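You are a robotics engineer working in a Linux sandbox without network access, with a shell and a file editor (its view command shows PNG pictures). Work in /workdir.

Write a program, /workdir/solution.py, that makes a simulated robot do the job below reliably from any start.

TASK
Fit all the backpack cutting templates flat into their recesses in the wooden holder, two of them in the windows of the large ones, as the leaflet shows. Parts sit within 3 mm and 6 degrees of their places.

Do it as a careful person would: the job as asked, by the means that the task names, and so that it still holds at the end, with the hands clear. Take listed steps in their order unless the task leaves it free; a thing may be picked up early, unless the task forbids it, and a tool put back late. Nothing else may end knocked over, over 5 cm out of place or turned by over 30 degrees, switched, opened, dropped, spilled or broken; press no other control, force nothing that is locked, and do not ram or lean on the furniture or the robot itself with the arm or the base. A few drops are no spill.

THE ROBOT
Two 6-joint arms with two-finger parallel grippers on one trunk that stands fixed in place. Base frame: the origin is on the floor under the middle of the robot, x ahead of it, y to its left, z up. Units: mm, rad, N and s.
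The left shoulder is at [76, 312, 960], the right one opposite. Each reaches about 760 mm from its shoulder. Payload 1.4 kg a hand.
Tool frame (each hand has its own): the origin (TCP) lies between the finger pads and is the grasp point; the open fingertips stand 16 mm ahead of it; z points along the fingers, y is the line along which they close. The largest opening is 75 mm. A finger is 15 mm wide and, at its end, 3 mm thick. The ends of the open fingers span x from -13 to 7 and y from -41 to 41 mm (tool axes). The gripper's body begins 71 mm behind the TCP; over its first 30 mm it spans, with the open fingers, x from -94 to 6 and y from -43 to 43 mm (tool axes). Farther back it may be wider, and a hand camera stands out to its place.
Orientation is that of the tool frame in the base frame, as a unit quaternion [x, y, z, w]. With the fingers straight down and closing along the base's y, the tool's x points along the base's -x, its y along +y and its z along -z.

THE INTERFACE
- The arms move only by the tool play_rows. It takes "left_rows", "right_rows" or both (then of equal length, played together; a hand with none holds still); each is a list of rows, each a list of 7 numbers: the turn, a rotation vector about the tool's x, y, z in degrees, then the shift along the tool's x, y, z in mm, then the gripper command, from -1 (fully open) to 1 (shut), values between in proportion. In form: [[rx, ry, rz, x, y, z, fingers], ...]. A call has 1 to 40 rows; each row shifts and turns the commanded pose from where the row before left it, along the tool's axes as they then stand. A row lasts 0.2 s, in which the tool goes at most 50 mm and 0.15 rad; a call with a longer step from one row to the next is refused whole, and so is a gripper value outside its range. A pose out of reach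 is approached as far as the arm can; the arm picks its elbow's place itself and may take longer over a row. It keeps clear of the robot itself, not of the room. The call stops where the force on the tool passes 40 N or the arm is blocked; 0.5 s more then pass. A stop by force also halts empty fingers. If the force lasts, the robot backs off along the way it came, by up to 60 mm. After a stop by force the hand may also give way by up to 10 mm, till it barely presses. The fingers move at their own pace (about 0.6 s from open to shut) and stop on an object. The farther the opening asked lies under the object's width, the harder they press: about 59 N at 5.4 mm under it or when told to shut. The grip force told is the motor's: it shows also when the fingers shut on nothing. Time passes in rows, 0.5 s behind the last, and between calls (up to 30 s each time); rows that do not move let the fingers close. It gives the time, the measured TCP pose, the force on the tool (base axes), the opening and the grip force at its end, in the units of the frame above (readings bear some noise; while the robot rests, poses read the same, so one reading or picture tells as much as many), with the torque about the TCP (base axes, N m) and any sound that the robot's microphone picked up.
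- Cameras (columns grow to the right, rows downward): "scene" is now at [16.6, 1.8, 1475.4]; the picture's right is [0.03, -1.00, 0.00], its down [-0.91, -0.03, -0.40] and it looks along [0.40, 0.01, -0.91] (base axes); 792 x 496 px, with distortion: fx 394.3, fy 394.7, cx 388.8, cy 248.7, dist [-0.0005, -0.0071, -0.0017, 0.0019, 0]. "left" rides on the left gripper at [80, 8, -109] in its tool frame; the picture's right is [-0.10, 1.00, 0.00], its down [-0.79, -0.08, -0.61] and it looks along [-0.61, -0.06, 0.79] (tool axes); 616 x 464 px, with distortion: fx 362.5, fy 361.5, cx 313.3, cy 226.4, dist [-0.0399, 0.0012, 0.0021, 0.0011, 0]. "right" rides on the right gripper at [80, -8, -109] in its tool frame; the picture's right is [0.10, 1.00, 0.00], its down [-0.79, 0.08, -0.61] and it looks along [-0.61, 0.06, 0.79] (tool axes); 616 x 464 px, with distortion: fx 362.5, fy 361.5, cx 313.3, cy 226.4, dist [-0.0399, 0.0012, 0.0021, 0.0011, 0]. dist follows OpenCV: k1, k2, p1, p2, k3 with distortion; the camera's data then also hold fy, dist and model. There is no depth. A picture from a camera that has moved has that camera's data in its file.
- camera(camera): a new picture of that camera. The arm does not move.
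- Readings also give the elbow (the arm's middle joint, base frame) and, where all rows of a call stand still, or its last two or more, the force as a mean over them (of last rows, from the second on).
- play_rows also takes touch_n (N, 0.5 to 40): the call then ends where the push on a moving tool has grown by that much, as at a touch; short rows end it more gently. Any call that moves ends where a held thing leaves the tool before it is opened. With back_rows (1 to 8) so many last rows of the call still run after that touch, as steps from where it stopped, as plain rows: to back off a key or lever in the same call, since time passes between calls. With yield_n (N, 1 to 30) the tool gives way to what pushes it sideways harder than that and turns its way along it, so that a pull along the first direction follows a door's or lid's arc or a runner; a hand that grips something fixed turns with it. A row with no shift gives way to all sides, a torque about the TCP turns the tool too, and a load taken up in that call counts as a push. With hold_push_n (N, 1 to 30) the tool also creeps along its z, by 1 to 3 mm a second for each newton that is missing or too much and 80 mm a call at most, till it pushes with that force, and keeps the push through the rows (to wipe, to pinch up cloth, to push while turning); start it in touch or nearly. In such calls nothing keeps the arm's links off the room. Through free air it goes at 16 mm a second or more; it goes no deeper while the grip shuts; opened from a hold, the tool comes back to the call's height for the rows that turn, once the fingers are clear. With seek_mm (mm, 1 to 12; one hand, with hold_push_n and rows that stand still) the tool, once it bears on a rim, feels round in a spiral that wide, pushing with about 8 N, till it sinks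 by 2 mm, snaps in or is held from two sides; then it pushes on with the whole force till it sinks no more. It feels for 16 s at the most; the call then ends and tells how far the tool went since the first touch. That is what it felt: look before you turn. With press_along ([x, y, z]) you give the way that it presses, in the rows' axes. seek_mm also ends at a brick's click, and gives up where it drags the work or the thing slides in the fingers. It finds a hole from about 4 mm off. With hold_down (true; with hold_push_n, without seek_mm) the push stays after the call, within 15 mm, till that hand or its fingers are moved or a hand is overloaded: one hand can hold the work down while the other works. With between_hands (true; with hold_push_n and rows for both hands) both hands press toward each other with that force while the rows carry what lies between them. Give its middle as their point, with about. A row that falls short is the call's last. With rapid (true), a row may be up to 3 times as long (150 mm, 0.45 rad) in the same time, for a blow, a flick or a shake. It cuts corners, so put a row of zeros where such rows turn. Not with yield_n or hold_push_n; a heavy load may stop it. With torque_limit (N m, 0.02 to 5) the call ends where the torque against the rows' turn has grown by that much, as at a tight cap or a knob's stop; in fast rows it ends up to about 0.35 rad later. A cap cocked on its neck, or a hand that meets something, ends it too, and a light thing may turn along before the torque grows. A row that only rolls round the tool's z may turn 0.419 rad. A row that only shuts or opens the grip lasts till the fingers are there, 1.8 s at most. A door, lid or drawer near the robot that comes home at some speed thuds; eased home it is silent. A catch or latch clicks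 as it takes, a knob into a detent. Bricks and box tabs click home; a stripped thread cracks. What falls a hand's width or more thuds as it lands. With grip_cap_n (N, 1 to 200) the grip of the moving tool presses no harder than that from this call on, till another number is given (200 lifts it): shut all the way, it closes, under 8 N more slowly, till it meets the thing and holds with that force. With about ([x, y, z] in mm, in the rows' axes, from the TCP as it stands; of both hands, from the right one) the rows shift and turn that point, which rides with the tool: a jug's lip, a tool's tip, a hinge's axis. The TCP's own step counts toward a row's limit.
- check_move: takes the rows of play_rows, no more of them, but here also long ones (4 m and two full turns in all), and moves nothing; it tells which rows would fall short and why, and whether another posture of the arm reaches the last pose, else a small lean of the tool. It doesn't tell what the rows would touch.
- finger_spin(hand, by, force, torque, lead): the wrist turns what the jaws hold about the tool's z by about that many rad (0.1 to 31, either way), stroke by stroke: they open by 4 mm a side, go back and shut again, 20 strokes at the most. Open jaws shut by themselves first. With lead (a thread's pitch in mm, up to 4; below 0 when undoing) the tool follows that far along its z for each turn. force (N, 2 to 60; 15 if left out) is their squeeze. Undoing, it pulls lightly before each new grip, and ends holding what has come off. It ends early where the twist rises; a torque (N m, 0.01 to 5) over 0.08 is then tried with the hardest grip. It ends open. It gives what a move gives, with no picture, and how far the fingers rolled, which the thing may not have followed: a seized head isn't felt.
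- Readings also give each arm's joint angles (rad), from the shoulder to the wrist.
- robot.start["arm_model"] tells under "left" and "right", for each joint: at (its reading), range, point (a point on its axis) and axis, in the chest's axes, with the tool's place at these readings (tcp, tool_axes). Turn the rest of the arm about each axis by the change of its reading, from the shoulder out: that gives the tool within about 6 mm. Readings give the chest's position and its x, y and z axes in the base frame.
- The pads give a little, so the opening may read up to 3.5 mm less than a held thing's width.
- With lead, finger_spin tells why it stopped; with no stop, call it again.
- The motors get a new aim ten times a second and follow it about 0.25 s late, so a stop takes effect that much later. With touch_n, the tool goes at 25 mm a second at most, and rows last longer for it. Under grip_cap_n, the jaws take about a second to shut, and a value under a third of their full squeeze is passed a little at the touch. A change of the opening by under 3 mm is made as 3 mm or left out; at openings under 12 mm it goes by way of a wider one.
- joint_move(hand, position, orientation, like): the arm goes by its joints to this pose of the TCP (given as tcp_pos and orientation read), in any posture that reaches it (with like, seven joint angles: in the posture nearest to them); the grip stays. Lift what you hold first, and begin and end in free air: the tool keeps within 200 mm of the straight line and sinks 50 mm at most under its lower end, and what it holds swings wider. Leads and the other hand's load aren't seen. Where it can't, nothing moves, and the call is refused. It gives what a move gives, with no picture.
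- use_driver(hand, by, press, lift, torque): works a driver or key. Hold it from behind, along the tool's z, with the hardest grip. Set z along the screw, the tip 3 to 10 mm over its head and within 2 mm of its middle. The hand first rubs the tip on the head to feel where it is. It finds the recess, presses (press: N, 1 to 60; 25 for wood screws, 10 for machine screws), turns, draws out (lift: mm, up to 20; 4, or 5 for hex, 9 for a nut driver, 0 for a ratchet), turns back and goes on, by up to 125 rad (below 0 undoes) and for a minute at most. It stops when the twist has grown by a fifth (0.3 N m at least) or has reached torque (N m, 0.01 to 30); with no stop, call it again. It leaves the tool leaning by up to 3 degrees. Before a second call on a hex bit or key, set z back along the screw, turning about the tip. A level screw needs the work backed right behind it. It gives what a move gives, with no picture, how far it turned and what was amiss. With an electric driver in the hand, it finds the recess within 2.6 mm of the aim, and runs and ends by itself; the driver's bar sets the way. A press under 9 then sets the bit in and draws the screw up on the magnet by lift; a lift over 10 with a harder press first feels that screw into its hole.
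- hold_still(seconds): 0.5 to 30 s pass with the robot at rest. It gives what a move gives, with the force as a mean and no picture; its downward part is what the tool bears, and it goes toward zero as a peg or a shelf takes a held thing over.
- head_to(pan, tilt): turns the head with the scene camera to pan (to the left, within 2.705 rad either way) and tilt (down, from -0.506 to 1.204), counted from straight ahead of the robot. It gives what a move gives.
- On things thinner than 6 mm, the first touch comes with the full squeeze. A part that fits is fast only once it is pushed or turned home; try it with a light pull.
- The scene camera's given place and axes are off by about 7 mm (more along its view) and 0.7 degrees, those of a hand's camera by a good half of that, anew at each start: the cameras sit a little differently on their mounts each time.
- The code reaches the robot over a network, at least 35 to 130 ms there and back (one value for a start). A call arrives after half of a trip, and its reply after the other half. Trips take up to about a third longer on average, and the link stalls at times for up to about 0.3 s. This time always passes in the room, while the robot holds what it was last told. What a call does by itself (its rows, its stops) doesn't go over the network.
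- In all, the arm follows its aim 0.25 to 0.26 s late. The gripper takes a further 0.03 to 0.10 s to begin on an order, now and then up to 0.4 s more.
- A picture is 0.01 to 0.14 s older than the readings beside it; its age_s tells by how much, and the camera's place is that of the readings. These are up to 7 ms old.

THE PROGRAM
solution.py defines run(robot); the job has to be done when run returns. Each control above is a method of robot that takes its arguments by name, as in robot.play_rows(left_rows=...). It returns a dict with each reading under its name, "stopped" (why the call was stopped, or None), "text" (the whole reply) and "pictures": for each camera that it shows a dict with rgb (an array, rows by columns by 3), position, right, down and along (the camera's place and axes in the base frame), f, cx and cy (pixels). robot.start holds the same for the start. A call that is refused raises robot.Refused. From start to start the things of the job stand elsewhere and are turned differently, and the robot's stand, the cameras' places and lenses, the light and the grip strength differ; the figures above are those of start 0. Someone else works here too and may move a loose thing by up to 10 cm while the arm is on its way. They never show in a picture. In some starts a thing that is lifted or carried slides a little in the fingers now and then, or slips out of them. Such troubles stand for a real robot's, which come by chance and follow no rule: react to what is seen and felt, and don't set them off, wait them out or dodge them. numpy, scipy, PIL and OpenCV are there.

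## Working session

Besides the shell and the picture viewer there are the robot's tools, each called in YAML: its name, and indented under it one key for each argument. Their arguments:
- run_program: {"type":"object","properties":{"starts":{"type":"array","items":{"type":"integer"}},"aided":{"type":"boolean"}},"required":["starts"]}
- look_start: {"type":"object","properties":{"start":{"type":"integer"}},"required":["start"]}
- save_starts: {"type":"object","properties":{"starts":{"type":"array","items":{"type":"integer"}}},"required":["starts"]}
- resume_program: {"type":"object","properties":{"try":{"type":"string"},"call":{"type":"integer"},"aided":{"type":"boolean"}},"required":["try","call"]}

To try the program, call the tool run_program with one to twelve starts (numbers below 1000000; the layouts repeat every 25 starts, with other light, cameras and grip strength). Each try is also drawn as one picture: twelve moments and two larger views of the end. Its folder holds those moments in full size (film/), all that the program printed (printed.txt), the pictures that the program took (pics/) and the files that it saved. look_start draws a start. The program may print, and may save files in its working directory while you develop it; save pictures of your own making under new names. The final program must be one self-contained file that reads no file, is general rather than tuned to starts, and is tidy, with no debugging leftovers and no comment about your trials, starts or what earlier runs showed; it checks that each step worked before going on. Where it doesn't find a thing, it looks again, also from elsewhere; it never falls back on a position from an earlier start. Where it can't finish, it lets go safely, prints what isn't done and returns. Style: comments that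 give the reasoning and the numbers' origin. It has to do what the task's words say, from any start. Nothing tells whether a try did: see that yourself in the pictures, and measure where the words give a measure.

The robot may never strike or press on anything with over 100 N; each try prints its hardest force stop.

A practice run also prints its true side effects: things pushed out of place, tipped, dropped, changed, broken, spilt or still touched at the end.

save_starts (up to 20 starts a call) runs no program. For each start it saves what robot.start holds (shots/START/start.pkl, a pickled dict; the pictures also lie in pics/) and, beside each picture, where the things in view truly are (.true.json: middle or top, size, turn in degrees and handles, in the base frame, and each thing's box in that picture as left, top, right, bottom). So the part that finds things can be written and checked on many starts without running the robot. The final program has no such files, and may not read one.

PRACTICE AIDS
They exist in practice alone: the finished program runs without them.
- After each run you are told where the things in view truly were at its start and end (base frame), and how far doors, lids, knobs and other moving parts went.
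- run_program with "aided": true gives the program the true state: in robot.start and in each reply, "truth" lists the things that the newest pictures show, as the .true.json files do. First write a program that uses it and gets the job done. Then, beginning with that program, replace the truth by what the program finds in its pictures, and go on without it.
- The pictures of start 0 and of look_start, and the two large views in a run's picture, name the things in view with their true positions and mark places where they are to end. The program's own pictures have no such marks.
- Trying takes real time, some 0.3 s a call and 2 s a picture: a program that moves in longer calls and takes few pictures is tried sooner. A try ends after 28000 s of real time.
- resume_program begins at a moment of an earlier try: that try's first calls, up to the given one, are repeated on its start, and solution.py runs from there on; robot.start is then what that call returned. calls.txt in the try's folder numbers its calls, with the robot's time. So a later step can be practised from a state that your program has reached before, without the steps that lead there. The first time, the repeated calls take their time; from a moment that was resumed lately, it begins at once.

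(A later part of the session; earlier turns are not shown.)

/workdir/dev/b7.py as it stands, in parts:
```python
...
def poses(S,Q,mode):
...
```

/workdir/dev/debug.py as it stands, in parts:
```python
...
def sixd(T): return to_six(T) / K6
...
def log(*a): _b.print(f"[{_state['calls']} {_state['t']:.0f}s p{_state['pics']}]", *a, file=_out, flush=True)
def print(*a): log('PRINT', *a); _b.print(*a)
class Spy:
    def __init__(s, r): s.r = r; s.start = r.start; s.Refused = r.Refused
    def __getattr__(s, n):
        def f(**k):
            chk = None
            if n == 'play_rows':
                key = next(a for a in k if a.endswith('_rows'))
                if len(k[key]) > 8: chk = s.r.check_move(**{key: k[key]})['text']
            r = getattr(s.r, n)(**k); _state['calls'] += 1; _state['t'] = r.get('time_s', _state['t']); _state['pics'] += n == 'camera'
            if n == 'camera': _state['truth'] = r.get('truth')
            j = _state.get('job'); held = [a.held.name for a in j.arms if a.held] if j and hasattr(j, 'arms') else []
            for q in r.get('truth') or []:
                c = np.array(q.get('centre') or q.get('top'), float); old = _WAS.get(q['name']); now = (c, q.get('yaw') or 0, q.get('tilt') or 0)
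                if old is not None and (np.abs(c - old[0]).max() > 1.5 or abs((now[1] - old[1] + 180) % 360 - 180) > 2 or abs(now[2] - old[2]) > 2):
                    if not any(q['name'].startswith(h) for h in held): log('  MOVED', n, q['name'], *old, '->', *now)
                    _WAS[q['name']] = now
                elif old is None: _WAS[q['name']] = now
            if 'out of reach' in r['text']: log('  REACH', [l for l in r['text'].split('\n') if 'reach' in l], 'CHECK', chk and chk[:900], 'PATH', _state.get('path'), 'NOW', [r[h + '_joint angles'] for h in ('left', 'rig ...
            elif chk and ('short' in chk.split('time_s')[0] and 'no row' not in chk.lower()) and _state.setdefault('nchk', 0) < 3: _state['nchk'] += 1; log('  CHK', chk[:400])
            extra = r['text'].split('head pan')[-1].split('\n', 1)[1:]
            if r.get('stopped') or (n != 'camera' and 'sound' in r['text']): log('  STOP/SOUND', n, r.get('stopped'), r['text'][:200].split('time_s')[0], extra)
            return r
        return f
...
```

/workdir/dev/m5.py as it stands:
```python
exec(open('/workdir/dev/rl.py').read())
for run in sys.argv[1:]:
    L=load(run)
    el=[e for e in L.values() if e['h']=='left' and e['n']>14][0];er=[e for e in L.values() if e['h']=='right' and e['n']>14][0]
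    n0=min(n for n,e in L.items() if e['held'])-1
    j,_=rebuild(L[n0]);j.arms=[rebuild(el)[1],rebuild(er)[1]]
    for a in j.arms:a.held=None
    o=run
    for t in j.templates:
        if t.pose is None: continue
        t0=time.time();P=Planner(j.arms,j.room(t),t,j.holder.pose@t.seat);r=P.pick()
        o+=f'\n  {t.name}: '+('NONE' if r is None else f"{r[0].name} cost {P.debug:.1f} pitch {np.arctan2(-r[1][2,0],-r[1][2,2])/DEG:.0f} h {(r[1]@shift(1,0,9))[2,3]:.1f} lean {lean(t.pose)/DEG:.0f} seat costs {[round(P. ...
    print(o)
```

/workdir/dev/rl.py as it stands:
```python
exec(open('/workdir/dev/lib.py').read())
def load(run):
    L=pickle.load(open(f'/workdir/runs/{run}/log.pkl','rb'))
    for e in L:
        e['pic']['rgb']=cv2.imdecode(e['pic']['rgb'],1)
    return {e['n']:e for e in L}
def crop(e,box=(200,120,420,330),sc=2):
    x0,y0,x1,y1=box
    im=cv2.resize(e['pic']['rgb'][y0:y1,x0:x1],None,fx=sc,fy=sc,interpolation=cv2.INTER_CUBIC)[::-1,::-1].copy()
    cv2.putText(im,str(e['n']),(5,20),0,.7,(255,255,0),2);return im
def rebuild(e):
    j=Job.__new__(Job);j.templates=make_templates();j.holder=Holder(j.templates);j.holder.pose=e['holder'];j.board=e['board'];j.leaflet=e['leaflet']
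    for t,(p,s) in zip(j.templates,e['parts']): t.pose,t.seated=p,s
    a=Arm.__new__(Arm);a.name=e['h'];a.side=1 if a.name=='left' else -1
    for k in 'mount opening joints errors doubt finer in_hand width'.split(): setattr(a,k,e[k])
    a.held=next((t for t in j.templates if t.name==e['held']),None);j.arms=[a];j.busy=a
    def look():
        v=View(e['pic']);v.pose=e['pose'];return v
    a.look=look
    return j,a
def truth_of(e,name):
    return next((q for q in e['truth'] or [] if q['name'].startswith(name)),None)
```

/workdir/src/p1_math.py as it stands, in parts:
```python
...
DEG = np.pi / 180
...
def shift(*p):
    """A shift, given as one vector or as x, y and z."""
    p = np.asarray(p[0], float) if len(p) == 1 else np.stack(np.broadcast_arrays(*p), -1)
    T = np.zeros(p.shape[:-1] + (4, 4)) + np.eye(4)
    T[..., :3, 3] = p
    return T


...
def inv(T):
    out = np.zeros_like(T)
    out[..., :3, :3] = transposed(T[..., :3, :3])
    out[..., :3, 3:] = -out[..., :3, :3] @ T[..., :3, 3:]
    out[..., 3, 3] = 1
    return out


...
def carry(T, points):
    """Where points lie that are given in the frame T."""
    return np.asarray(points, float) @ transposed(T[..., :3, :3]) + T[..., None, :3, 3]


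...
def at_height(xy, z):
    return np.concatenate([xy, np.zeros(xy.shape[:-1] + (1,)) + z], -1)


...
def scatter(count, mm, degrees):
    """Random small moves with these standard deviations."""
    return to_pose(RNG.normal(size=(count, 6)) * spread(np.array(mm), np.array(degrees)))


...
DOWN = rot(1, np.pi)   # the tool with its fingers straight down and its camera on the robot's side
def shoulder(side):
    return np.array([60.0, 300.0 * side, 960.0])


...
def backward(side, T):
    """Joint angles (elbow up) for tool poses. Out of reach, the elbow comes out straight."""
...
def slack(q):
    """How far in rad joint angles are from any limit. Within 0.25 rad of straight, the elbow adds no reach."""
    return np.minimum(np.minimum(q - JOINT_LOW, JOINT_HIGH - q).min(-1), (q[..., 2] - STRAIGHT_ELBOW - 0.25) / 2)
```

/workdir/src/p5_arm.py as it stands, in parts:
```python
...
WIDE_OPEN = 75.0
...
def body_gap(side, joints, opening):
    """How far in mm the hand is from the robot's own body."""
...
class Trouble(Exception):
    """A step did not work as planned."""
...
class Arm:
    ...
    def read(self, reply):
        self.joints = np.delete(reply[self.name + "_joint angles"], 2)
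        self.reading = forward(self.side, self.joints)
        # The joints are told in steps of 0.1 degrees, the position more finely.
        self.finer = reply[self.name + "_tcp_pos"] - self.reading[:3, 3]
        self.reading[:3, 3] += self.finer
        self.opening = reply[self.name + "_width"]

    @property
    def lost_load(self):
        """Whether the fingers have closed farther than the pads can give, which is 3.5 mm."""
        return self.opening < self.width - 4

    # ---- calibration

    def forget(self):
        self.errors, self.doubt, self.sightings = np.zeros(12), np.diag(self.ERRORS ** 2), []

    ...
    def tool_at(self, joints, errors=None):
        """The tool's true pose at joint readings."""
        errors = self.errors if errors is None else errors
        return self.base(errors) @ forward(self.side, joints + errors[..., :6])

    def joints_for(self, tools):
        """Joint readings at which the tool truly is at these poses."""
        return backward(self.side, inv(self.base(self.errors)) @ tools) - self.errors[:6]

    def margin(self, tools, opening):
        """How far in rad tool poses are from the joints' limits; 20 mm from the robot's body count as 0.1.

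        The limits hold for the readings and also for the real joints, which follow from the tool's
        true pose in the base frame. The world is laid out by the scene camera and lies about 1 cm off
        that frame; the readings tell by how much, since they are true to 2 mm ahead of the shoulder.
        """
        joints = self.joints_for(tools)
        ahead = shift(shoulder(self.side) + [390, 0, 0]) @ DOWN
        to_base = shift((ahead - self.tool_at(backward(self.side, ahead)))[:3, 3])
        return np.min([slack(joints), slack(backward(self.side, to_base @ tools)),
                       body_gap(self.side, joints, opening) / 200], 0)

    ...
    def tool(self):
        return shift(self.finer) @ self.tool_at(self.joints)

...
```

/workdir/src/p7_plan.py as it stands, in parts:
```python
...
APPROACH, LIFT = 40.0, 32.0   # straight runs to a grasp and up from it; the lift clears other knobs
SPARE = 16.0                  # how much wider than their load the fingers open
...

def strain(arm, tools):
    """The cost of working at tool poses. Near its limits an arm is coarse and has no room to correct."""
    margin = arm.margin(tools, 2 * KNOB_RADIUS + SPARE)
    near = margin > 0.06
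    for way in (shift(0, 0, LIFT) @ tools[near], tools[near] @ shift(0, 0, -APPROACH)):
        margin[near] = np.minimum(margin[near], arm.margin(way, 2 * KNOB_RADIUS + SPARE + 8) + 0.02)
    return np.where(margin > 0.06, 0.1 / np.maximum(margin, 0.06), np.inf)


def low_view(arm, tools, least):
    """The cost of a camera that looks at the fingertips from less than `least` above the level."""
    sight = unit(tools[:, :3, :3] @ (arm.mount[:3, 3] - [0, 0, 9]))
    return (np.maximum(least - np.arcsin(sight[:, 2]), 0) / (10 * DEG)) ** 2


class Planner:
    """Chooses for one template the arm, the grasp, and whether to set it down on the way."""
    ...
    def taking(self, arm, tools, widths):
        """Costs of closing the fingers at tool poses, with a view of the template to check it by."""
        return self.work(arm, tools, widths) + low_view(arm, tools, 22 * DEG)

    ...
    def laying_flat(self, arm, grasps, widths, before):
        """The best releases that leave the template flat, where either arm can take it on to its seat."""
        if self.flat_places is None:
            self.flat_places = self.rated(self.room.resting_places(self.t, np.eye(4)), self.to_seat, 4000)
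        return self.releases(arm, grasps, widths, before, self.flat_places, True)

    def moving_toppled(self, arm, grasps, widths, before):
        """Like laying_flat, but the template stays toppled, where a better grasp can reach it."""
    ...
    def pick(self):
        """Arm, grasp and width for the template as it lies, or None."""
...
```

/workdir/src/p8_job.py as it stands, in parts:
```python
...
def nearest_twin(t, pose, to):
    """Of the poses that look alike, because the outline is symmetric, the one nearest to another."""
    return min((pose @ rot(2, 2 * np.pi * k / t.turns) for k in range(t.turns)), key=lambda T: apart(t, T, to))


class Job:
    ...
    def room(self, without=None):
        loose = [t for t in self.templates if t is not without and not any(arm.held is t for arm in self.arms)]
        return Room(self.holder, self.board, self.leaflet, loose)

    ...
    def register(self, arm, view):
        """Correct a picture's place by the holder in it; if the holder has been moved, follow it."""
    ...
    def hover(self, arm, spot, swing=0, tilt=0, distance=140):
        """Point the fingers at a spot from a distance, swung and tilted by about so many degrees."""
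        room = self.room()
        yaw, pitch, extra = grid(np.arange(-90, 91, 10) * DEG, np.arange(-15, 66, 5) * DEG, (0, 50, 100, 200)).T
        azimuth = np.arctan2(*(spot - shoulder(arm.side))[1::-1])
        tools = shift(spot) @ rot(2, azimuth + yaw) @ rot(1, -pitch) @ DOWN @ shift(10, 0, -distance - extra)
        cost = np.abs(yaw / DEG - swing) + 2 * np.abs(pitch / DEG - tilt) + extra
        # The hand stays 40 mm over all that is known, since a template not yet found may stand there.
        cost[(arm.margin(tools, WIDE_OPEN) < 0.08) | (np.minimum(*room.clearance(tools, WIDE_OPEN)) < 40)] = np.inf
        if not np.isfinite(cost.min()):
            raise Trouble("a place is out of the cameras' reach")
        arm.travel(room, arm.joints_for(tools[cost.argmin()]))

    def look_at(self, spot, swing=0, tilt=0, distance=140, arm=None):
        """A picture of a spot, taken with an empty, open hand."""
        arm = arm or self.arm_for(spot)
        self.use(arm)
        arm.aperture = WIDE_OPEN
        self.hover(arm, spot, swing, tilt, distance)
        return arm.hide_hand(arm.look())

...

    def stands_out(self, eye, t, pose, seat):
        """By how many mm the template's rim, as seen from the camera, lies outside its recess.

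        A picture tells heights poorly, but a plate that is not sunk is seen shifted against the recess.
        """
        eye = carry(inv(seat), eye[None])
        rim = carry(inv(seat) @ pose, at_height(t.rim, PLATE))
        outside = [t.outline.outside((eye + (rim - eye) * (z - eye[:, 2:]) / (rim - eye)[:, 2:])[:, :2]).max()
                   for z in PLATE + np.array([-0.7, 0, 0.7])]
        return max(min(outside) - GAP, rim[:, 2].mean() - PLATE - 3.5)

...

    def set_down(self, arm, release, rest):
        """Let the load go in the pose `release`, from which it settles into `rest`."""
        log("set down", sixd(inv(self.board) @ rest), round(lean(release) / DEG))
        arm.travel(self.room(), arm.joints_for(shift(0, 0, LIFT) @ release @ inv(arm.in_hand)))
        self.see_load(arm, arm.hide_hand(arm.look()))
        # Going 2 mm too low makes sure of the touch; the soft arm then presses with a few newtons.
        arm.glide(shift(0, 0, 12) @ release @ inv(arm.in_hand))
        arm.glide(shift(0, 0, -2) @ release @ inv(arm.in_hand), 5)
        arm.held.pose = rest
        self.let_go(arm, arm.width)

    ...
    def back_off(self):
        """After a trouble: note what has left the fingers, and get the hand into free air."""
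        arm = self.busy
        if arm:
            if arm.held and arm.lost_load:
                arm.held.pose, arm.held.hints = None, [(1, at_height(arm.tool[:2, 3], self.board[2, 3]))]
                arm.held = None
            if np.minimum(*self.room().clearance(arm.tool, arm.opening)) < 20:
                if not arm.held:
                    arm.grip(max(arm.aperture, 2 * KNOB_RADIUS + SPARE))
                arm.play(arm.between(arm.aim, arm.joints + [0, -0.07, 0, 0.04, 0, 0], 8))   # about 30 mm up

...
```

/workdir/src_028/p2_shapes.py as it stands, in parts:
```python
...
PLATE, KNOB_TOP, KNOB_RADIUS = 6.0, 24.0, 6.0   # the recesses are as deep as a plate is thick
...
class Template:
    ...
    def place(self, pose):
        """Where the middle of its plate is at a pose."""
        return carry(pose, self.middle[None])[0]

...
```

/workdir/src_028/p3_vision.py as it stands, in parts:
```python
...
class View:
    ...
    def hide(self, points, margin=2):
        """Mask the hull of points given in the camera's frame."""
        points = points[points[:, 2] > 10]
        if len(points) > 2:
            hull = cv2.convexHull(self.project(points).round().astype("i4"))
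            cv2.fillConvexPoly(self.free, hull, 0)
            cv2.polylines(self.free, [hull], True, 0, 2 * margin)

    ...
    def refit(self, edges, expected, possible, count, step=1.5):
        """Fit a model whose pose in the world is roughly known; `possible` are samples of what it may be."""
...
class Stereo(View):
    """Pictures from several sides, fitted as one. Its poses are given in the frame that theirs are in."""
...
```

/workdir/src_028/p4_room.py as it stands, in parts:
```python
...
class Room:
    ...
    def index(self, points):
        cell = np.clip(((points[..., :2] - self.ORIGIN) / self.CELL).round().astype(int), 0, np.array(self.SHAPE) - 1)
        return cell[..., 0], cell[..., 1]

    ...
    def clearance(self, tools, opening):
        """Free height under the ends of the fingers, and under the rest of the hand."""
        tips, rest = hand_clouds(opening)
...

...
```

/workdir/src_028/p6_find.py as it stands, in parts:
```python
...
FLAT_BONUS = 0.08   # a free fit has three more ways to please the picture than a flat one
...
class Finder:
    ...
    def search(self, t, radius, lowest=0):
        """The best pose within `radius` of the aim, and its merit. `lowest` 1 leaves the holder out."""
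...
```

```bash
cd /workdir; python - <<'E'
p='/workdir/src/p8_job.py'; s=open(p).read()
old=s[s.index('    def stands_out(self'):s.index('    def set_down(self')]
new='''    def glance(self, t, swing, arm):
        """A picture of a template in its recess, placed in the holder's frame, with the other knobs masked."""
        view = self.look_at(t.place(t.pose), swing, 15, 110, arm)
        self.register(arm, view)
        for other in self.templates:
            if other.seated and other is not t:
                view.hide(carry(inv(view.pose) @ other.pose, other.knob_points), 1)
        view.pose = inv(self.holder.pose) @ view.pose
        return view

    def check(self, t, arm):
        """See that the template lies flush in its recess, and note where it is if it doesn't.

        One picture tells heights poorly, so two from different sides are fitted as one. Before the
        template is taken out again, two more are added.
        """
        views = []
        for swing in (50, 75):
            views += [self.glance(t, swing * side, arm) for side in (1, -1)]
            stereo, seat = Stereo(views), nearest_twin(t, t.seat, inv(self.holder.pose) @ t.pose)
            sunk, score = stereo.refit(t.top_edges, seat, seat @ scatter(200, [1, 1, 0.5], [0.5, 0.5, 1.5]), 12)
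            free, better = stereo.refit(t.top_edges, seat, seat @ shift(0, 0, 3) @ scatter(200, 4, 5), 200)
            pose = free if better > score + FLAT_BONUS else sunk
            height = carry(pose, at_height(t.rim, PLATE))[:, 2].max()
            marks = stereo.score(pose[None], t.marks, 1.5)[0][0]
            log("  inspect", t.name, len(views), round(score, 2), round(better, 2), "marks", round(marks, 2), sixd(inv(seat) @ sunk), sixd(inv(seat) @ free), "true", _true(t), round(height, 2))
            # A flush rim seems under 1 mm high, one caught in the mouth 4 mm; an empty recess shows no marks.
            t.seated = height < 2 and marks > 0.12
            t.pose = self.holder.pose @ (seat if t.seated else pose)
            if t.seated:
                return
        raise Trouble("it does not lie flat in its recess")

'''
s=s.replace(old,new)
s=s.replace('''            if np.minimum(*self.room().clearance(arm.tool, arm.opening)) < 20:
''','''            if min(*self.room().clearance(arm.tool, arm.opening), body_gap(arm.side, arm.joints, arm.opening)) < 20:
''')
open(p,'w').write(s)
p='/workdir/dev/debug.py'; s=open(p).read()
s=s.replace('''class Spy:''','''def _true(t):
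    q = next((q for q in _state.get('truth') or [] if q['name'].startswith(t.name)), None)
    return q and (q.get('centre'), q.get('yaw'), q.get('tilt'))
class Spy:''')
s=s.replace("if len(k[key]) > 8: chk","if False: chk")
open(p,'w').write(s)
E
sed -i 's/{P.debug:.1f}/{_cost[0]}/' dev/m5.py; sed -i '2i _cost=[0]\ndef log(*a): _cost[0]=a[1]' dev/m5.py
export OMP_NUM_THREADS=1 OPENBLAS_NUM_THREADS=1; (python dev/m5.py 026_start100 026_start101 026_start108 > /tmp/a.txt 2>&1 &) ; python dev/m5.py 024_start58 024_start70 024_start73 ; sleep 5; cat /tmp/a.txt
```

```text
024_start58
  front panel: right cost 1.1 pitch 0 h 15.8 lean 0 seat costs [np.float64(8.8), np.float64(0.5)] 0.7s
  back panel: left cost 3.3 pitch -15 h 17.0 lean 2 seat costs [np.float64(1.2), np.float64(0.5)] 0.7s
  lash patch: right cost 1.4 pitch -7 h 19.4 lean 0 seat costs [np.float64(2.3), np.float64(0.9)] 0.7s
  front pocket: right cost 0.7 pitch 0 h 15.8 lean 0 seat costs [np.float64(4.8), np.float64(0.3)] 0.5s
  left gusset: right cost 2.3 pitch -7 h 17.0 lean 0 seat costs [np.float64(0.7), np.float64(1.2)] 0.5s
  right gusset: left cost 5.0 pitch 0 h 15.8 lean 0 seat costs [np.float64(14.1), np.float64(0.3)] 3.0s
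  left strap: left cost 1.6 pitch 15 h 19.4 lean 0 seat costs [np.float64(0.6), np.float64(2.4)] 0.5s
  right strap: right cost 0.8 pitch 0 h 18.2 lean 1 seat costs [np.float64(inf), np.float64(0.3)] 0.5s
  handle: right cost 7.9 pitch 82 h 16.3 lean 108 seat costs [np.float64(4.7), np.float64(0.2)] 4.5s
  side pocket: right cost 0.8 pitch 0 h 15.8 lean 0 seat costs [np.float64(0.3), np.float64(0.4)] 0.5s
  bag floor: left cost 1.6 pitch -7 h 17.0 lean 1 seat costs [np.float64(0.9), np.float64(0.3)] 0.6s
024_start70
  front panel: right cost 2.1 pitch -7 h 17.0 lean 0 seat costs [np.float64(2.5), np.float64(1.1)] 0.7s
  back panel: left cost 1.0 pitch 0 h 15.8 lean 2 seat costs [np.float64(0.4), np.float64(1.5)] 0.7s
  lash patch: right cost 3.4 pitch 30 h 20.6 lean 0 seat costs [np.float64(0.8), np.float64(2.5)] 0.8s
  front pocket: right cost 1.0 pitch 0 h 15.8 lean 0 seat costs [np.float64(1.3), np.float64(0.6)] 0.5s
  left gusset: right cost 4.7 pitch 38 h 18.2 lean 1 seat costs [np.float64(0.4), np.float64(4.9)] 4.3s
  right gusset: left cost 4.1 pitch 30 h 18.2 lean 0 seat costs [np.float64(3.1), np.float64(0.4)] 4.3s
  left strap: left cost 0.8 pitch 0 h 18.2 lean 0 seat costs [np.float64(0.4), np.float64(8.6)] 0.5s
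  right strap: right cost 1.1 pitch 0 h 18.2 lean 1 seat costs [np.float64(8.8), np.float64(0.4)] 0.5s
  handle: right cost 7.4 pitch 82 h 16.3 lean 105 seat costs [np.float64(1.0), np.float64(0.3)] 3.9s
  side pocket: left cost 2.2 pitch 8 h 17.0 lean 50 seat costs [np.float64(0.2), np.float64(1.3)] 0.5s
  bag floor: left cost 0.8 pitch 0 h 15.8 lean 0 seat costs [np.float64(0.3), np.float64(0.4)] 0.5s
024_start73
  front panel: right cost 3.5 pitch 30 h 18.2 lean 0 seat costs [np.float64(1.3), np.float64(2.3)] 0.7s
  back panel: left cost 0.9 pitch 0 h 15.8 lean 1 seat costs [np.float64(0.3), np.float64(2.9)] 0.7s
  lash patch: right cost 4.8 pitch 0 h 18.2 lean 45 seat costs [np.float64(0.6), np.float64(5.3)] 5.2s
  front pocket: right cost 1.6 pitch -7 h 17.0 lean 0 seat costs [np.float64(0.7), np.float64(0.9)] 0.6s
  left gusset: right cost 5.0 pitch 0 h 15.8 lean 0 seat costs [np.float64(0.3), np.float64(9.4)] 3.8s
  right gusset: left cost 3.3 pitch 23 h 18.2 lean 0 seat costs [np.float64(1.8), np.float64(0.6)] 0.5s
  left strap: left cost 0.9 pitch 0 h 18.2 lean 0 seat costs [np.float64(0.3), np.float64(inf)] 0.5s
  right strap: right cost 1.0 pitch 0 h 18.2 lean 0 seat costs [np.float64(4.9), np.float64(0.6)] 0.5s
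  handle: left cost 0.8 pitch 0 h 18.2 lean 0 seat costs [np.float64(0.6), np.float64(0.3)] 0.7s
  side pocket: left cost 3.6 pitch -30 h 18.2 lean 0 seat costs [np.float64(0.2), np.float64(2.8)] 5.2s
  bag floor: left cost 0.7 pitch 0 h 15.8 lean 0 seat costs [np.float64(0.3), np.float64(0.6)] 0.7s
026_start100
  front panel: right cost 1.6 pitch -7 h 17.0 lean 0 seat costs [np.float64(4.8), np.float64(0.7)] 0.8s
  back panel: left cost 1.6 pitch -7 h 17.0 lean 2 seat costs [np.float64(0.7), np.float64(0.8)] 0.7s
  lash patch: right cost 2.7 pitch -22 h 20.6 lean 0 seat costs [np.float64(1.4), np.float64(1.8)] 0.7s
  front pocket: right cost 0.9 pitch 0 h 15.8 lean 0 seat costs [np.float64(2.4), np.float64(0.4)] 0.5s
  left gusset: right cost 4.5 pitch 30 h 18.2 lean 0 seat costs [np.float64(0.5), np.float64(2.5)] 4.4s
  right gusset: left cost 5.1 pitch 0 h 15.8 lean 0 seat costs [np.float64(6.0), np.float64(0.3)] 3.7s
  left strap: left cost 1.2 pitch 0 h 18.2 lean 0 seat costs [np.float64(0.5), np.float64(4.8)] 0.5s
  right strap: right cost 0.8 pitch 0 h 18.2 lean 0 seat costs [np.float64(inf), np.float64(0.4)] 0.5s
  handle: left cost 3.1 pitch 30 h 20.6 lean 0 seat costs [np.float64(2.3), np.float64(0.2)] 0.6s
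  side pocket: left cost 1.8 pitch -15 h 17.0 lean 43 seat costs [np.float64(0.3), np.float64(0.6)] 0.6s
  bag floor: left cost 1.0 pitch 0 h 15.8 lean 0 seat costs [np.float64(0.5), np.float64(0.3)] 0.7s
026_start101
  front panel: right cost 1.5 pitch -7 h 17.0 lean 0 seat costs [np.float64(0.6), np.float64(0.7)] 0.7s
  back panel: left cost 0.8 pitch 0 h 15.8 lean 1 seat costs [np.float64(0.3), np.float64(1.3)] 0.7s
  lash patch: right cost 3.2 pitch 30 h 20.6 lean 0 seat costs [np.float64(0.3), np.float64(2.4)] 0.8s
  front pocket: right cost 0.9 pitch 0 h 15.8 lean 0 seat costs [np.float64(0.4), np.float64(0.4)] 0.6s
  left gusset: right cost 4.0 pitch 0 h 15.8 lean 0 seat costs [np.float64(0.2), np.float64(4.9)] 4.6s
  right gusset: left cost 1.7 pitch -7 h 17.0 lean 0 seat costs [np.float64(0.9), np.float64(0.3)] 0.6s
  left strap: left cost 0.6 pitch 0 h 18.2 lean 0 seat costs [np.float64(0.3), np.float64(8.8)] 0.5s
  right strap: right cost 0.6 pitch 0 h 18.2 lean 21 seat costs [np.float64(1.6), np.float64(0.3)] 0.5s
  handle: left cost 0.6 pitch 0 h 18.2 lean 0 seat costs [np.float64(0.3), np.float64(0.2)] 0.7s
  side pocket: left cost 1.5 pitch 0 h 15.8 lean 26 seat costs [np.float64(0.2), np.float64(1.5)] 0.5s
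  bag floor: left cost 0.7 pitch 0 h 15.8 lean 0 seat costs [np.float64(0.2), np.float64(0.4)] 0.6s
026_start108
  front panel: right cost 1.1 pitch 0 h 15.8 lean 0 seat costs [np.float64(9.7), np.float64(0.5)] 0.6s
  back panel: left cost 2.9 pitch -15 h 17.0 lean 2 seat costs [np.float64(1.3), np.float64(0.5)] 0.6s
  lash patch: right cost 1.5 pitch -15 h 19.4 lean 0 seat costs [np.float64(2.2), np.float64(1.0)] 0.7s
  front pocket: right cost 0.8 pitch 0 h 15.8 lean 0 seat costs [np.float64(5.5), np.float64(0.3)] 0.5s
  left gusset: right cost 2.4 pitch -15 h 17.0 lean 0 seat costs [np.float64(0.7), np.float64(1.2)] 0.5s
  right gusset: left cost 4.3 pitch 15 h 17.0 lean 0 seat costs [np.float64(15.3), np.float64(0.3)] 2.7s
  left strap: left cost 1.6 pitch 15 h 19.4 lean 0 seat costs [np.float64(0.6), np.float64(2.5)] 0.5s
  right strap: right cost 0.8 pitch 0 h 18.2 lean 1 seat costs [np.float64(inf), np.float64(0.3)] 0.5s
  side pocket: right cost 0.9 pitch 0 h 15.8 lean 0 seat costs [np.float64(0.3), np.float64(0.4)] 0.6s
  bag floor: left cost 1.5 pitch -7 h 17.0 lean 0 seat costs [np.float64(0.8), np.float64(0.3)] 0.6s
```

```bash
cd /workdir; cat > dev/m6.py <<'E'
exec(open('/workdir/dev/rl.py').read())
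import re
_cost=[0]
def log(*a): _cost[0]=a[1]
for run in sys.argv[1:]:
    L=load(run); txt=open(f'/workdir/runs/{run}/out.txt').read()
    el=[e for e in L.values() if e['h']=='left' and e['n']>14][0];er=[e for e in L.values() if e['h']=='right' and e['n']>14][0]
    for m in re.finditer(r'p(\d+)\]\s+cost ([\d.]+)\n.*pick (.*) (left|right) 0 pitch (-?\d+) ([\d.]+) (\d+)',txt):
        n=int(m[1])+1
        if n not in L: n-=1
        j,_=rebuild(L[n]);j.arms=[rebuild(el)[1],rebuild(er)[1]]
        for a in j.arms:a.held=None
        t=next(t for t in j.templates if t.name==m[3])
        if t.pose is None or t.pose[0,3]>400: continue
        P=t.pose; o=[]
        for k in range(4):
            t.pose=P if k==0 else shift(-8*(k>1),0,0)@P@scatter(1,[2,2,0.5],2)[0]
            r=Planner(j.arms,j.room(t),t,j.holder.pose@t.seat).pick()
            o.append('NONE' if r is None else f"{r[0].name[0]} {_cost[0]} p{np.arctan2(-r[1][2,0],-r[1][2,2])/DEG:.0f} g{min(body_gap(r[0].side,r[0].joints_for(t.pose@r[1]@shift(0,0,-b)),36) for b in (0,40)):.0f}")
        print(run,t.name,P[:3,3].round(),'lean',m[7],'was',m[4][0],m[2],m[5],'|',*o,sep='  ',flush=True)
E
export OMP_NUM_THREADS=1 OPENBLAS_NUM_THREADS=1; ls -d runs/024* runs/023* runs/022* | tr '\n' ' '; R=$(ls -d runs/026* runs/024* | sed 's/runs\///'); echo $R | tr ' ' '\n' | xargs -P2 -n1 python dev/m6.py
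```

```text
runs/022_start56 runs/023_start56 runs/024_start53 runs/024_start55 runs/024_start58 runs/024_start66 runs/024_start67 runs/024_start68 runs/024_start69 runs/024_start70 runs/024_start71 runs/024_start72 runs/024_start73 runs/024_start74 026_start100  front pocket  [ 372. -342.  763.]  lean  0  was  r  0.8  0  |  r 0.9 p0 g115  r 0.9 p0 g106  r 0.9 p0 g110  r 0.9 p0 g111
026_start101  lash patch  [ 377. -306.  757.]  lean  0  was  r  3.2  30  |  r 3.2 p30 g150  r 3.2 p30 g141  r 3.2 p30 g139  r 3.2 p30 g146
026_start100  side pocket  [ 357. -212.  756.]  lean  43  was  l  1.4  -7  |  l 1.8 p-15 g31  l 1.8 p-15 g30  l 2.0 p-15 g25  l 1.6 p-7 g26
026_start101  front pocket  [ 350. -233.  756.]  lean  0  was  r  0.8  0  |  r 0.9 p0 g124  r 0.9 p0 g120  r 0.9 p0 g121  r 0.9 p0 g113
026_start100  side pocket  [ 357. -212.  756.]  lean  43  was  r  1.6  -7  |  l 1.8 p-15 g31  l 1.7 p-15 g34  l 2.0 p-15 g25  l 2.2 p-15 g22
026_start101  left gusset  [ 324. -128.  756.]  lean  0  was  l  1.1  0  |  l 1.1 p0 g49  l 1.0 p0 g53  l 1.0 p0 g41  l 1.1 p0 g39
026_start100  side pocket  [ 357. -212.  756.]  lean  43  was  l  1.9  15  |  l 1.8 p-15 g31  l 1.8 p-15 g32  l 2.2 p-15 g22  l 2.1 p-15 g28
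026_start101  left strap  [338. 504. 733.]  lean  0  was  l  0.6  0  |  l 0.6 p0 g103  l 0.6 p0 g101  l 0.7 p0 g126  l 0.7 p0 g99
026_start100  bag floor  [368. 316. 763.]  lean  0  was  l  0.9  0  |  l 1.0 p0 g116  l 1.0 p0 g117  l 1.0 p0 g104  l 1.0 p0 g111
026_start101  handle  [354. 312. 752.]  lean  0  was  l  0.6  0  |  l 0.6 p0 g130  l 0.6 p0 g130  l 0.6 p0 g131  l 0.6 p0 g126
026_start101  side pocket  [289. -59. 745.]  lean  26  was  l  0.7  0  |  l 1.5 p0 g17  l 1.9 p-7 g16  l 1.6 p0 g14  l 1.5 p0 g16
026_start108  lash patch  [ 359. -479.  759.]  lean  0  was  r  1.6  -15  |  r 1.6 p-15 g157  r 1.6 p-15 g164  r 1.6 p-15 g151  r 1.6 p-15 g147
026_start101  side pocket  [292. -59. 747.]  lean  27  was  l  0.7  0  |  l 1.5 p0 g16  l 1.7 p0 g14  l 1.6 p0 g14  l 3.3 p-30 g23
026_start108  right gusset  [381. 121. 759.]  lean  0  was  r  1.5  -7  |  r 1.5 p-7 g84  r 1.5 p-7 g87  r 1.3 p0 g80  r 1.0 p0 g87
026_start101  side pocket  [292. -59. 748.]  lean  27  was  l  0.7  0  |  l 1.4 p0 g18  l 1.2 p0 g23  l 1.5 p0 g16  l 1.8 p-7 g19
026_start101  side pocket  [292. -59. 748.]  lean  27  was  l  0.7  0  |  l 1.4 p0 g18  l 1.5 p0 g17  l 1.7 p0 g13  l 1.8 p-7 g17
026_start101  bag floor  [347. 403. 753.]  lean  0  was  l  0.7  0  |  l 0.7 p0 g136  l 0.7 p0 g139  l 0.8 p0 g129  l 0.8 p0 g123
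```

```bash
cd /workdir; sed -i "s|r'p(\\\\d+)\\\\]\\\\s+cost (\[\\\\d.\]+)\\\\n.\*pick|r'p(\\\\d+)\\\\]()\\\\s+pick|; s|(left\|right) 0 pitch|(left\|right) [\\\\d.]+ pitch|; s|t.pose\[0,3\]>400|t.pose[0,3]>365|" dev/m6.py; grep -n finditer dev/m6.py; export OMP_NUM_THREADS=1 OPENBLAS_NUM_THREADS=1; R=$(ls -d runs/024* runs/02[01]* runs/019* runs/018* | sed 's/runs\///'); echo $R; echo $R | tr ' ' '\n' | timeout 560 xargs -P2 -n1 python dev/m6.py 2>&1 | sort
```

```text
8:    for m in re.finditer(r'p(\d+)\]()\s+pick (.*) (left|right) [\d.]+ pitch (-?\d+) ([\d.]+) (\d+)',txt):
018_start50 018_start51 018_start52 018_start54 018_start56 018_start57 018_start60 018_start61 018_start63 018_start64 018_start65 018_start66 019_start66 020_start66 021_start66 024_start53 024_start55 024_start58 024_start66 024_start67 024_start68 024_start69 024_start70 024_start71 024_start72 024_start73 024_start74
    L=load(run); txt=open(f'/workdir/runs/{run}/out.txt').read()
    L=load(run); txt=open(f'/workdir/runs/{run}/out.txt').read()
    L=load(run); txt=open(f'/workdir/runs/{run}/out.txt').read()
  File "/workdir/dev/m6.py", line 6, in <module>
  File "/workdir/dev/m6.py", line 6, in <module>
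  File "/workdir/dev/m6.py", line 6, in <module>
  File "<string>", line 3, in load
  File "<string>", line 3, in load
  File "<string>", line 3, in load
018_start50  bag floor  [359. 312. 757.]  lean  0  was  l    0  |  l 1.0 p0 g116  l 1.0 p0 g112  l 1.1 p0 g106  l 1.1 p0 g115
018_start50  side pocket  [ 350. -214.  752.]  lean  44  was  l    -7  |  l 1.9 p-15 g29  l 2.1 p-15 g23  l 2.1 p-15 g22  l 2.0 p-15 g24
018_start50  side pocket  [ 350. -214.  752.]  lean  44  was  l    15  |  l 1.9 p-15 g29  l 1.8 p-15 g32  l 2.0 p-15 g23  l 2.3 p-15 g20
018_start50  side pocket  [ 350. -214.  752.]  lean  44  was  r    -7  |  l 1.9 p-15 g29  l 1.9 p-15 g29  l 2.0 p-15 g23  l 1.7 p-7 g24
018_start51  bag floor  [351. 404. 769.]  lean  0  was  l    0  |  l 0.7 p0 g136  l 0.8 p0 g138  l 0.8 p0 g131  l 0.9 p0 g133
018_start51  front pocket  [ 355. -232.  770.]  lean  0  was  r    0  |  r 0.9 p0 g125  r 0.9 p0 g120  r 0.9 p0 g120  r 0.9 p0 g119
018_start51  handle  [358. 314. 768.]  lean  0  was  l    0  |  l 0.6 p0 g146  l 0.6 p0 g143  l 0.6 p0 g142  l 0.6 p0 g131
018_start51  left gusset  [ 327. -126.  772.]  lean  0  was  l    0  |  l 1.0 p0 g48  l 1.1 p0 g46  l 1.0 p0 g44  l 1.0 p0 g41
018_start51  left strap  [342. 505. 750.]  lean  0  was  l    0  |  l 0.6 p0 g103  l 0.6 p0 g101  l 0.6 p0 g129  l 0.6 p0 g128
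018_start51  side pocket  [287. -59. 756.]  lean  0  was  l    0  |  l 0.8 p0 g67  l 0.8 p0 g60  l 0.9 p0 g62  l 0.8 p0 g62
018_start51  side pocket  [292. -57. 763.]  lean  26  was  l    0  |  l 1.5 p0 g16  l 1.3 p0 g21  l 1.4 p0 g19  l 2.0 p-7 g14
018_start57  bag floor  [338. 239. 766.]  lean  0  was  l    0  |  l 1.0 p0 g102  l 1.0 p0 g104  l 1.0 p0 g98  l 1.1 p0 g101
018_start57  front pocket  [ 346. -398.  763.]  lean  0  was  r    0  |  r 0.9 p0 g125  r 0.9 p0 g129  r 0.9 p0 g114  r 1.0 p0 g125
018_start57  handle  [344. 148. 763.]  lean  0  was  r    -15  |  r 1.6 p-15 g67  r 1.6 p-15 g64  r 1.7 p-15 g63  r 1.7 p-15 g65
018_start57  handle  [348. 152. 770.]  lean  0  was  r    23  |  r 2.0 p-15 g74  r 1.4 p-7 g84  r 1.3 p-7 g73  r 1.8 p-15 g69
018_start57  lash patch  [ 326. -486.  766.]  lean  0  was  r    0  |  r 0.7 p0 g143  r 0.7 p0 g137  r 0.7 p0 g136  r 0.7 p0 g139
018_start57  right gusset  [358. -64. 785.]  lean  0  was  r    0  |  r 0.7 p0 g129  r 0.7 p0 g135  r 0.7 p0 g124  r 0.7 p0 g116
018_start57  side pocket  [ 303. -314.  767.]  lean  0  was  r    0  |  r 0.8 p0 g79  r 0.8 p0 g87  r 0.9 p0 g67  r 0.9 p0 g69
018_start60  bag floor  [342. 249. 765.]  lean  1  was  l    0  |  l 1.2 p0 g117  l 1.2 p0 g114  l 1.2 p0 g107  l 1.2 p0 g105
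018_start60  front pocket  [ 342. -386.  766.]  lean  0  was  r    0  |  r 0.7 p0 g104  r 0.8 p0 g98  r 0.8 p0 g93  r 0.8 p0 g97
018_start60  handle  [349. 140. 763.]  lean  0  was  r    -7  |  r 1.4 p-7 g85  r 1.3 p0 g146  r 1.7 p-7 g146  r 0.9 p0 g84
018_start60  lash patch  [ 311. -512.  764.]  lean  113  was  r    98  |  r 8.2 p98 g138  r 7.8 p98 g144  r 8.7 p98 g130  r 8.1 p98 g137
018_start60  right gusset  [353. -80. 784.]  lean  0  was  r    0  |  r 0.7 p0 g157  r 0.7 p0 g152  r 0.7 p0 g154  r 0.7 p0 g150
018_start60  side pocket  [ 335. -321.  765.]  lean  0  was  r    0  |  r 0.8 p0 g126  r 0.8 p0 g126  r 0.8 p0 g119  r 0.8 p0 g122
018_start61  bag floor  [356. 253. 761.]  lean  1  was  l    -15  |  l 2.0 p-15 g125  l 2.1 p-15 g128  l 2.1 p-15 g119  l 2.2 p-15 g122
018_start61  lash patch  [ 355. -505.  762.]  lean  113  was  r    98  |  r 9.4 p98 g159  r 11.0 p120 g118  r 10.3 p98 g159  r 9.3 p98 g149
018_start65  right gusset  [342.  34. 746.]  lean  0  was  r    0  |  r 1.0 p0 g71  r 1.0 p0 g66  r 1.0 p0 g89  r 1.0 p0 g90
018_start66  front pocket  [ 353. -281.  768.]  lean  0  was  r    0  |  r 1.1 p0 g136  r 1.1 p0 g136  r 1.1 p0 g127  r 1.1 p0 g118
018_start66  handle  [364. 257. 764.]  lean  0  was  l    -7  |  l 1.5 p-7 g153  l 1.5 p-7 g158  l 1.5 p-7 g147  l 1.5 p-7 g137
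018_start66  lash patch  [ 350. -371.  768.]  lean  0  was  r    30  |  r 3.4 p30 g114  r 3.4 p30 g118  r 3.4 p30 g104  r 3.4 p30 g105
024_start55  front pocket  [ 355. -323.  752.]  lean  0  was  r    0  |  r 0.9 p0 g112  r 0.9 p0 g121  r 0.9 p0 g105  r 0.9 p0 g103
024_start55  side pocket  [ 363. -244.  747.]  lean  0  was  r    -7  |  r 1.6 p-7 g171  r 1.6 p-7 g167  r 1.6 p-7 g168  r 1.7 p-7 g158
024_start58  handle  [344. 105. 751.]  lean  108  was  r    -68  |  r 7.9 p82 g13  r 7.8 p82 g14  r 9.3 p90 g14  NONE
024_start58  handle  [344. 105. 751.]  lean  108  was  r    75  |  r 7.9 p82 g13  r 7.7 p82 g16  r 7.2 p90 g20  r 8.5 p90 g13
024_start58  handle  [344. 105. 751.]  lean  108  was  r    98  |  r 7.9 p82 g13  r 7.8 p82 g13  r 8.1 p82 g9  NONE
024_start58  lash patch  [ 353. -466.  759.]  lean  0  was  r    -15  |  r 1.6 p-15 g158  r 1.6 p-15 g165  r 1.6 p-15 g152  r 1.6 p-15 g148
024_start66  front pocket  [ 354. -280.  768.]  lean  0  was  r    0  |  r 1.0 p0 g136  r 1.0 p0 g136  r 1.0 p0 g127  r 1.0 p0 g118
024_start66  handle  [364. 257. 765.]  lean  0  was  l    -7  |  l 1.6 p-7 g153  l 1.6 p-7 g158  l 1.6 p-7 g147  l 1.6 p-7 g137
024_start66  lash patch  [ 351. -370.  768.]  lean  0  was  r    30  |  r 3.2 p30 g115  r 3.2 p30 g118  r 3.2 p30 g104  r 3.2 p30 g107
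024_start70  front pocket  [ 355. -259.  761.]  lean  0  was  r    0  |  r 1.0 p0 g125  r 1.0 p0 g129  r 1.0 p0 g114  r 1.0 p0 g113
024_start70  handle  [ 365. -236.  761.]  lean  0  was  r    0  |  r 0.5 p0 g157  r 0.5 p0 g154  r 0.5 p0 g148  r 0.5 p0 g150
024_start70  handle  [330. 244. 757.]  lean  105  was  l    -68  |  r 7.4 p82 g22  r 8.1 p82 g21  r 7.8 p82 g12  r 7.3 p82 g19
024_start70  handle  [330. 244. 757.]  lean  105  was  r    75  |  r 7.4 p82 g22  r 7.6 p82 g24  r 7.5 p82 g18  r 7.6 p82 g13
024_start70  handle  [330. 244. 757.]  lean  105  was  r    98  |  r 7.4 p82 g22  r 6.6 p82 g27  NONE  r 7.9 p82 g13
024_start70  lash patch  [ 356. -378.  763.]  lean  0  was  r    30  |  r 3.4 p30 g129  r 3.4 p30 g119  r 3.4 p30 g119  r 3.4 p30 g126
024_start70  side pocket  [ 347. -176.  759.]  lean  50  was  l    8  |  l 2.2 p8 g15  l 1.8 p0 g15  l 4.5 p45 g37  r 4.0 p-22 g12
024_start71  handle  [330. 316. 742.]  lean  0  was  l    0  |  l 0.9 p0 g114  l 0.8 p0 g108  l 0.9 p0 g108  l 0.9 p0 g109
024_start72  bag floor  [342. 202. 769.]  lean  1  was  l    -7  |  l 1.8 p-7 g105  l 1.8 p-7 g102  l 1.8 p-7 g101  l 1.8 p-7 g96
024_start72  front pocket  [ 346. -433.  772.]  lean  0  was  r    0  |  r 0.7 p0 g131  r 0.7 p0 g129  r 0.7 p0 g125  r 0.7 p0 g124
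024_start72  handle  [349. 111. 767.]  lean  0  was  r    0  |  r 0.7 p0 g119  r 0.8 p0 g133  r 0.6 p0 g99  r 0.7 p0 g82
024_start72  left strap  [320. 303. 764.]  lean  100  was  l    68  |  l 7.0 p75 g33  l 6.4 p75 g35  l 7.6 p75 g29  l 7.4 p75 g27
024_start72  side pocket  [ 346. -358.  771.]  lean  0  was  r    0  |  r 0.7 p0 g138  r 0.7 p0 g131  r 0.7 p0 g131  r 0.7 p0 g129
024_start73  lash patch  [ 356. -344.  758.]  lean  45  was  r    0  |  r 5.0 p15 g42  r 4.9 p0 g42  r 4.9 p0 g38  r 4.7 p0 g50
024_start73  lash patch  [ 356. -344.  758.]  lean  45  was  r    0  |  r 5.2 p-15 g26  r 4.8 p8 g48  r 5.2 p-7 g25  r 5.0 p0 g27
024_start74  front pocket  [ 329. -285.  760.]  lean  0  was  r    0  |  r 1.0 p0 g116  r 1.1 p0 g122  r 1.0 p0 g108  r 1.1 p0 g105
FileNotFoundError: [Errno 2] No such file or directory: '/workdir/runs/019_start66/log.pkl'
FileNotFoundError: [Errno 2] No such file or directory: '/workdir/runs/020_start66/log.pkl'
FileNotFoundError: [Errno 2] No such file or directory: '/workdir/runs/021_start66/log.pkl'
Traceback (most recent call last):
Traceback (most recent call last):
Traceback (most recent call last):
```

```bash
cd /workdir; python - <<'E'
p='/workdir/src/p5_arm.py'; s=open(p).read()
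old=s[s.index('    def margin(self, tools, opening):'):s.index('    @property\n    def tool(self):')]
new='''    def margins(self, tools, opening):
        """How far tool poses are from the joints' limits (rad), and from the robot's body (mm).

        The limits hold for the readings and also for the real joints, which follow from the tool's
        true pose in the base frame. The world is laid out by the scene camera and lies about 1 cm off
        that frame; the readings tell by how much, since they are true to 2 mm ahead of the shoulder.
        """
        joints = self.joints_for(tools)
        ahead = shift(shoulder(self.side) + [390, 0, 0]) @ DOWN
        to_base = shift((ahead - self.tool_at(backward(self.side, ahead)))[:3, 3])
        return np.array([np.minimum(slack(joints), slack(backward(self.side, to_base @ tools))),
                         body_gap(self.side, joints, opening)])

'''
s=s.replace(old,new); open(p,'w').write(s)
p='/workdir/src/p7_plan.py'; s=open(p).read()
old=s[s.index('def strain('):s.index('def low_view(')]
new='''def strain(arm, tools):
    """The cost of working at tool poses. Near its limits an arm is coarse and has no room to correct.

    The gap to the body is known to about 7 mm, so a tight one is worth a try if nothing else is left.
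    """
    opening = 2 * KNOB_RADIUS + SPARE + 8
    margins = arm.margins(tools, opening)
    near = margins[0] > 0.06
    for way in (shift(0, 0, LIFT) @ tools[near], tools[near] @ shift(0, 0, -APPROACH)):
        margins[:, near] = np.minimum(margins[:, near], arm.margins(way, opening) + [[0.02], [0]])
    angle, gap = margins
    return np.where((angle > 0.06) & (gap > -5), 0.1 / np.maximum(angle, 0.06) + 5 * np.exp(-gap / 7), np.inf)


'''
s=s.replace(old,new); open(p,'w').write(s)
p='/workdir/src/p8_job.py'; s=open(p).read()
s=s.replace('''        cost[(arm.margin(tools, WIDE_OPEN) < 0.08) | (np.minimum(*room.clearance(tools, WIDE_OPEN)) < 40)] = np.inf
''','''        angle, gap = arm.margins(tools, WIDE_OPEN)
        cost[(angle < 0.08) | (gap < 20) | (np.minimum(*room.clearance(tools, WIDE_OPEN)) < 40)] = np.inf
''');open(p,'w').write(s)
E
cat > dev/m7.py <<'E'
exec(open('/workdir/dev/rl.py').read())
import re
run=sys.argv[1]; name=sys.argv[2]
L=load(run); txt=open(f'/workdir/runs/{run}/out.txt').read()
el=[e for e in L.values() if e['h']=='left' and e['n']>14][0];er=[e for e in L.values() if e['h']=='right' and e['n']>14][0]
n=int(re.search(r'p(\d+)\]\s+pick '+name,txt)[1])+1
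j,_=rebuild(L[n]);j.arms=[rebuild(el)[1],rebuild(er)[1]]
for a in j.arms:a.held=None
t=next(t for t in j.templates if t.name==name); print(t.pose)
P=Planner(j.arms,j.room(t),t,j.holder.pose@t.seat)
for a in j.arms:
    tools=t.pose@P.grasps; tk=P.taking(a,tools,P.widths)+P.costs; st=strain(a,tools); lv=low_view(a,tools,22*DEG)
    fl=P.laying_flat(a,P.grasps,P.widths,tk)[0]; mt=P.moving_toppled(a,P.grasps,P.widths,tk)[0]
    print(a.name,np.isfinite(st).sum(),np.isfinite(tk).sum())
    tips,rest=P.room.clearance(tools,28)
    for i in np.argsort(tk)[:14]:
        if np.isfinite(tk[i]): print('  w',P.widths[i],'pitch',round(np.arctan2(-P.grasps[i][2,0],-P.grasps[i][2,2])/DEG),'z',tools[i][:3,2],'x',tools[i][:3,0],'take %.1f strain %.1f lv %.1f own %.1f'%(tk[i],st[i],lv[i],P.costs[i]),'margins',a.margins(tools[i],36),'clr %.0f %.0f'%(tips[i],rest[i]),'flat %.1f top %.1f'%(fl[i],mt[i]))
E
export OMP_NUM_THREADS=1 OPENBLAS_NUM_THREADS=1; python dev/m7.py 024_start58 handle;  python dev/m7.py 024_start70 handle; grep -n "handle" runs/024_start58/out.txt | cut -c1-200 | tail -20
```

```text
[[  0.02   0.3   -0.95 344.47]
 [  1.    -0.     0.02 105.01]
 [  0.    -0.95  -0.3  750.9 ]
 [  0.     0.     0.     1.  ]]
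left 29 0
right 40 6
  w 12.0 pitch 90 z [ 0.3  -0.13 -0.95] x [ 0.95 -0.02  0.3 ] take 3.5 strain 0.9 lv 0.0 own 1.5 margins [ 0.13 33.36] clr 0 21 flat 8.7 top 12.8
  w 12.0 pitch 90 z [ 0.3  -0.   -0.95] x [ 0.95 -0.02  0.3 ] take 3.5 strain 1.6 lv 0.0 own 1.5 margins [ 0.07 33.08] clr 2 23 flat 8.8 top 12.4
  w 12.0 pitch 98 z [ 0.17 -0.13 -0.98] x [ 0.98 -0.04  0.18] take 3.7 strain 1.0 lv 0.0 own 1.8 margins [ 0.1  42.82] clr 0 26 flat inf top 13.0
  w 12.0 pitch 82 z [ 0.42 -0.01 -0.91] x [ 0.91 -0.02  0.42] take 3.9 strain 1.8 lv 0.0 own 1.5 margins [ 0.1  19.01] clr 2 17 flat 8.5 top 13.0
  w 12.0 pitch 105 z [ 0.04 -0.12 -0.99] x [ 1.   -0.05  0.05] take 4.4 strain 1.5 lv 0.0 own 2.1 margins [ 0.07 51.1 ] clr 1 31 flat inf top inf
  w 12.0 pitch 82 z [ 0.42 -0.13 -0.9 ] x [ 0.91 -0.    0.42] take 4.4 strain 1.5 lv 0.0 own 1.5 margins [ 0.15 19.54] clr -0 15 flat 9.0 top inf
[[  0.08   0.25  -0.96 330.21]
 [  1.     0.01   0.08 244.13]
 [  0.03  -0.97  -0.25 756.77]
 [  0.     0.     0.     1.  ]]
left 41 0
right 96 8
  w 12.0 pitch 90 z [ 0.26  0.27 -0.93] x [ 0.96 -0.08  0.25] take 3.1 strain 0.6 lv 0.0 own 1.5 margins [ 0.17 43.1 ] clr 0 21 flat 8.3 top 13.3
  w 12.0 pitch 82 z [ 0.38  0.13 -0.91] x [ 0.92 -0.1   0.37] take 3.1 strain 1.0 lv 0.0 own 1.5 margins [ 0.12 29.86] clr 2 19 flat 7.6 top 12.5
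  w 12.0 pitch 98 z [ 0.14  0.28 -0.95] x [ 0.99 -0.05  0.13] take 3.3 strain 0.7 lv 0.0 own 1.8 margins [ 0.14 50.1 ] clr 1 27 flat 9.4 top 13.4
  w 12.0 pitch 82 z [ 0.39  0.25 -0.89] x [ 0.92 -0.12  0.37] take 3.5 strain 0.7 lv 0.0 own 1.5 margins [ 0.2  29.47] clr -0 16 flat 8.0 top inf
  w 12.0 pitch 90 z [ 0.26  0.14 -0.96] x [ 0.96 -0.08  0.25] take 3.5 strain 1.6 lv 0.0 own 1.5 margins [ 0.07 42.99] clr 2 25 flat 8.8 top 12.8
  w 12.0 pitch 105 z [ 0.01  0.28 -0.96] x [ 1.   -0.01  0.  ] take 4.2 strain 1.0 lv 0.0 own 2.4 margins [ 0.1  56.91] clr 1 31 flat inf top inf
  w 12.0 pitch 75 z [ 0.5   0.11 -0.86] x [ 0.86 -0.12  0.49] take 6.1 strain 3.7 lv 0.0 own 1.5 margins [ 0.15 18.26] clr 1 13 flat inf top inf
  w 12.0 pitch 75 z [ 0.5   0.24 -0.83] x [ 0.86 -0.15  0.48] take 8.3 strain 4.8 lv 0.0 own 1.5 margins [ 0.22 14.7 ] clr -1 10 flat inf top inf
51:[47 240s p21]   scan handle 0.4 105 [342. 109. 753.]
54:[49 254s p22]   scan handle 0.29 100 [543. 156. 783.]
56:[51 266s p23]   scan handle 0.22 56 [568. 249. 764.]
59:[53 278s p24]   scan handle 0.25 58 [565. 262. 768.]
61:[55 292s p25]   scan handle 0.25 93 [457. 326. 756.]
63:[57 305s p26]   scan handle 0.21 102 [309. 462. 746.]
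67:[65 334s p29]   study handle 0.41 (array([342.63, 107.15, 756.45]), 109)
68:[67 343s p30]   study handle 0.42 (array([344.82, 104.39, 749.88]), 106)
70:[69 350s p31]   study handle 0.41 (array([419.23, 115.64, 772.28]), 50)
283:[313 875s p100] pick handle right 7.3 pitch 75 12.0 108
285:[314 886s p100] PRINT handle: the right arm was stopped: out of reach
286:[314 886s p100] pick handle right 8.7 pitch -68 12.0 108
288:[316 895s p100] PRINT handle: the right arm was stopped: out of reach
289:[316 895s p100] pick handle right 9.8 pitch 98 12.0 108
296:[333 935s p103]   MOVED play_rows handle template [ 376. -392.  785.] 122.0 42 -> [ 370. -396.  780.] 122.0 0
297:[334 937s p103] pick handle right 0.4 pitch 0 12.0 0
316:[355 976s p109]   inspect handle 0.73 0.75 marks 0.86 [ 0.06  0.28  0.03 -0.03 -0.17  0.22] [ 0.14  0.1   0.05 -1.64 -0.55  0.21] -0.35
318:[357 981s p110]   inspect handle 0.78 0.83 marks 0.85 [-0.56  0.2   0.11 -0.26  0.06  0.07] [-0.85 -0.46 -0.57 -1.76  0.53 -0.4 ] -0.18
371:[422 1122s p130]   inspect handle 0.73 0.74 marks 0.86 [ 0.1   0.3   0.1  -0.06 -0.16  0.24] [ 0.08  0.18  0.27 -1.37 -0.53  0.2 ] -0.26
373:[424 1127s p131]   inspect handle 0.77 0.82 marks 0.84 [-0.39  0.08  0.13 -0.29  0.03  0.14] [-0.71 -0.71 -0.68 -1.93  0.69 -0.46] -0.31
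```

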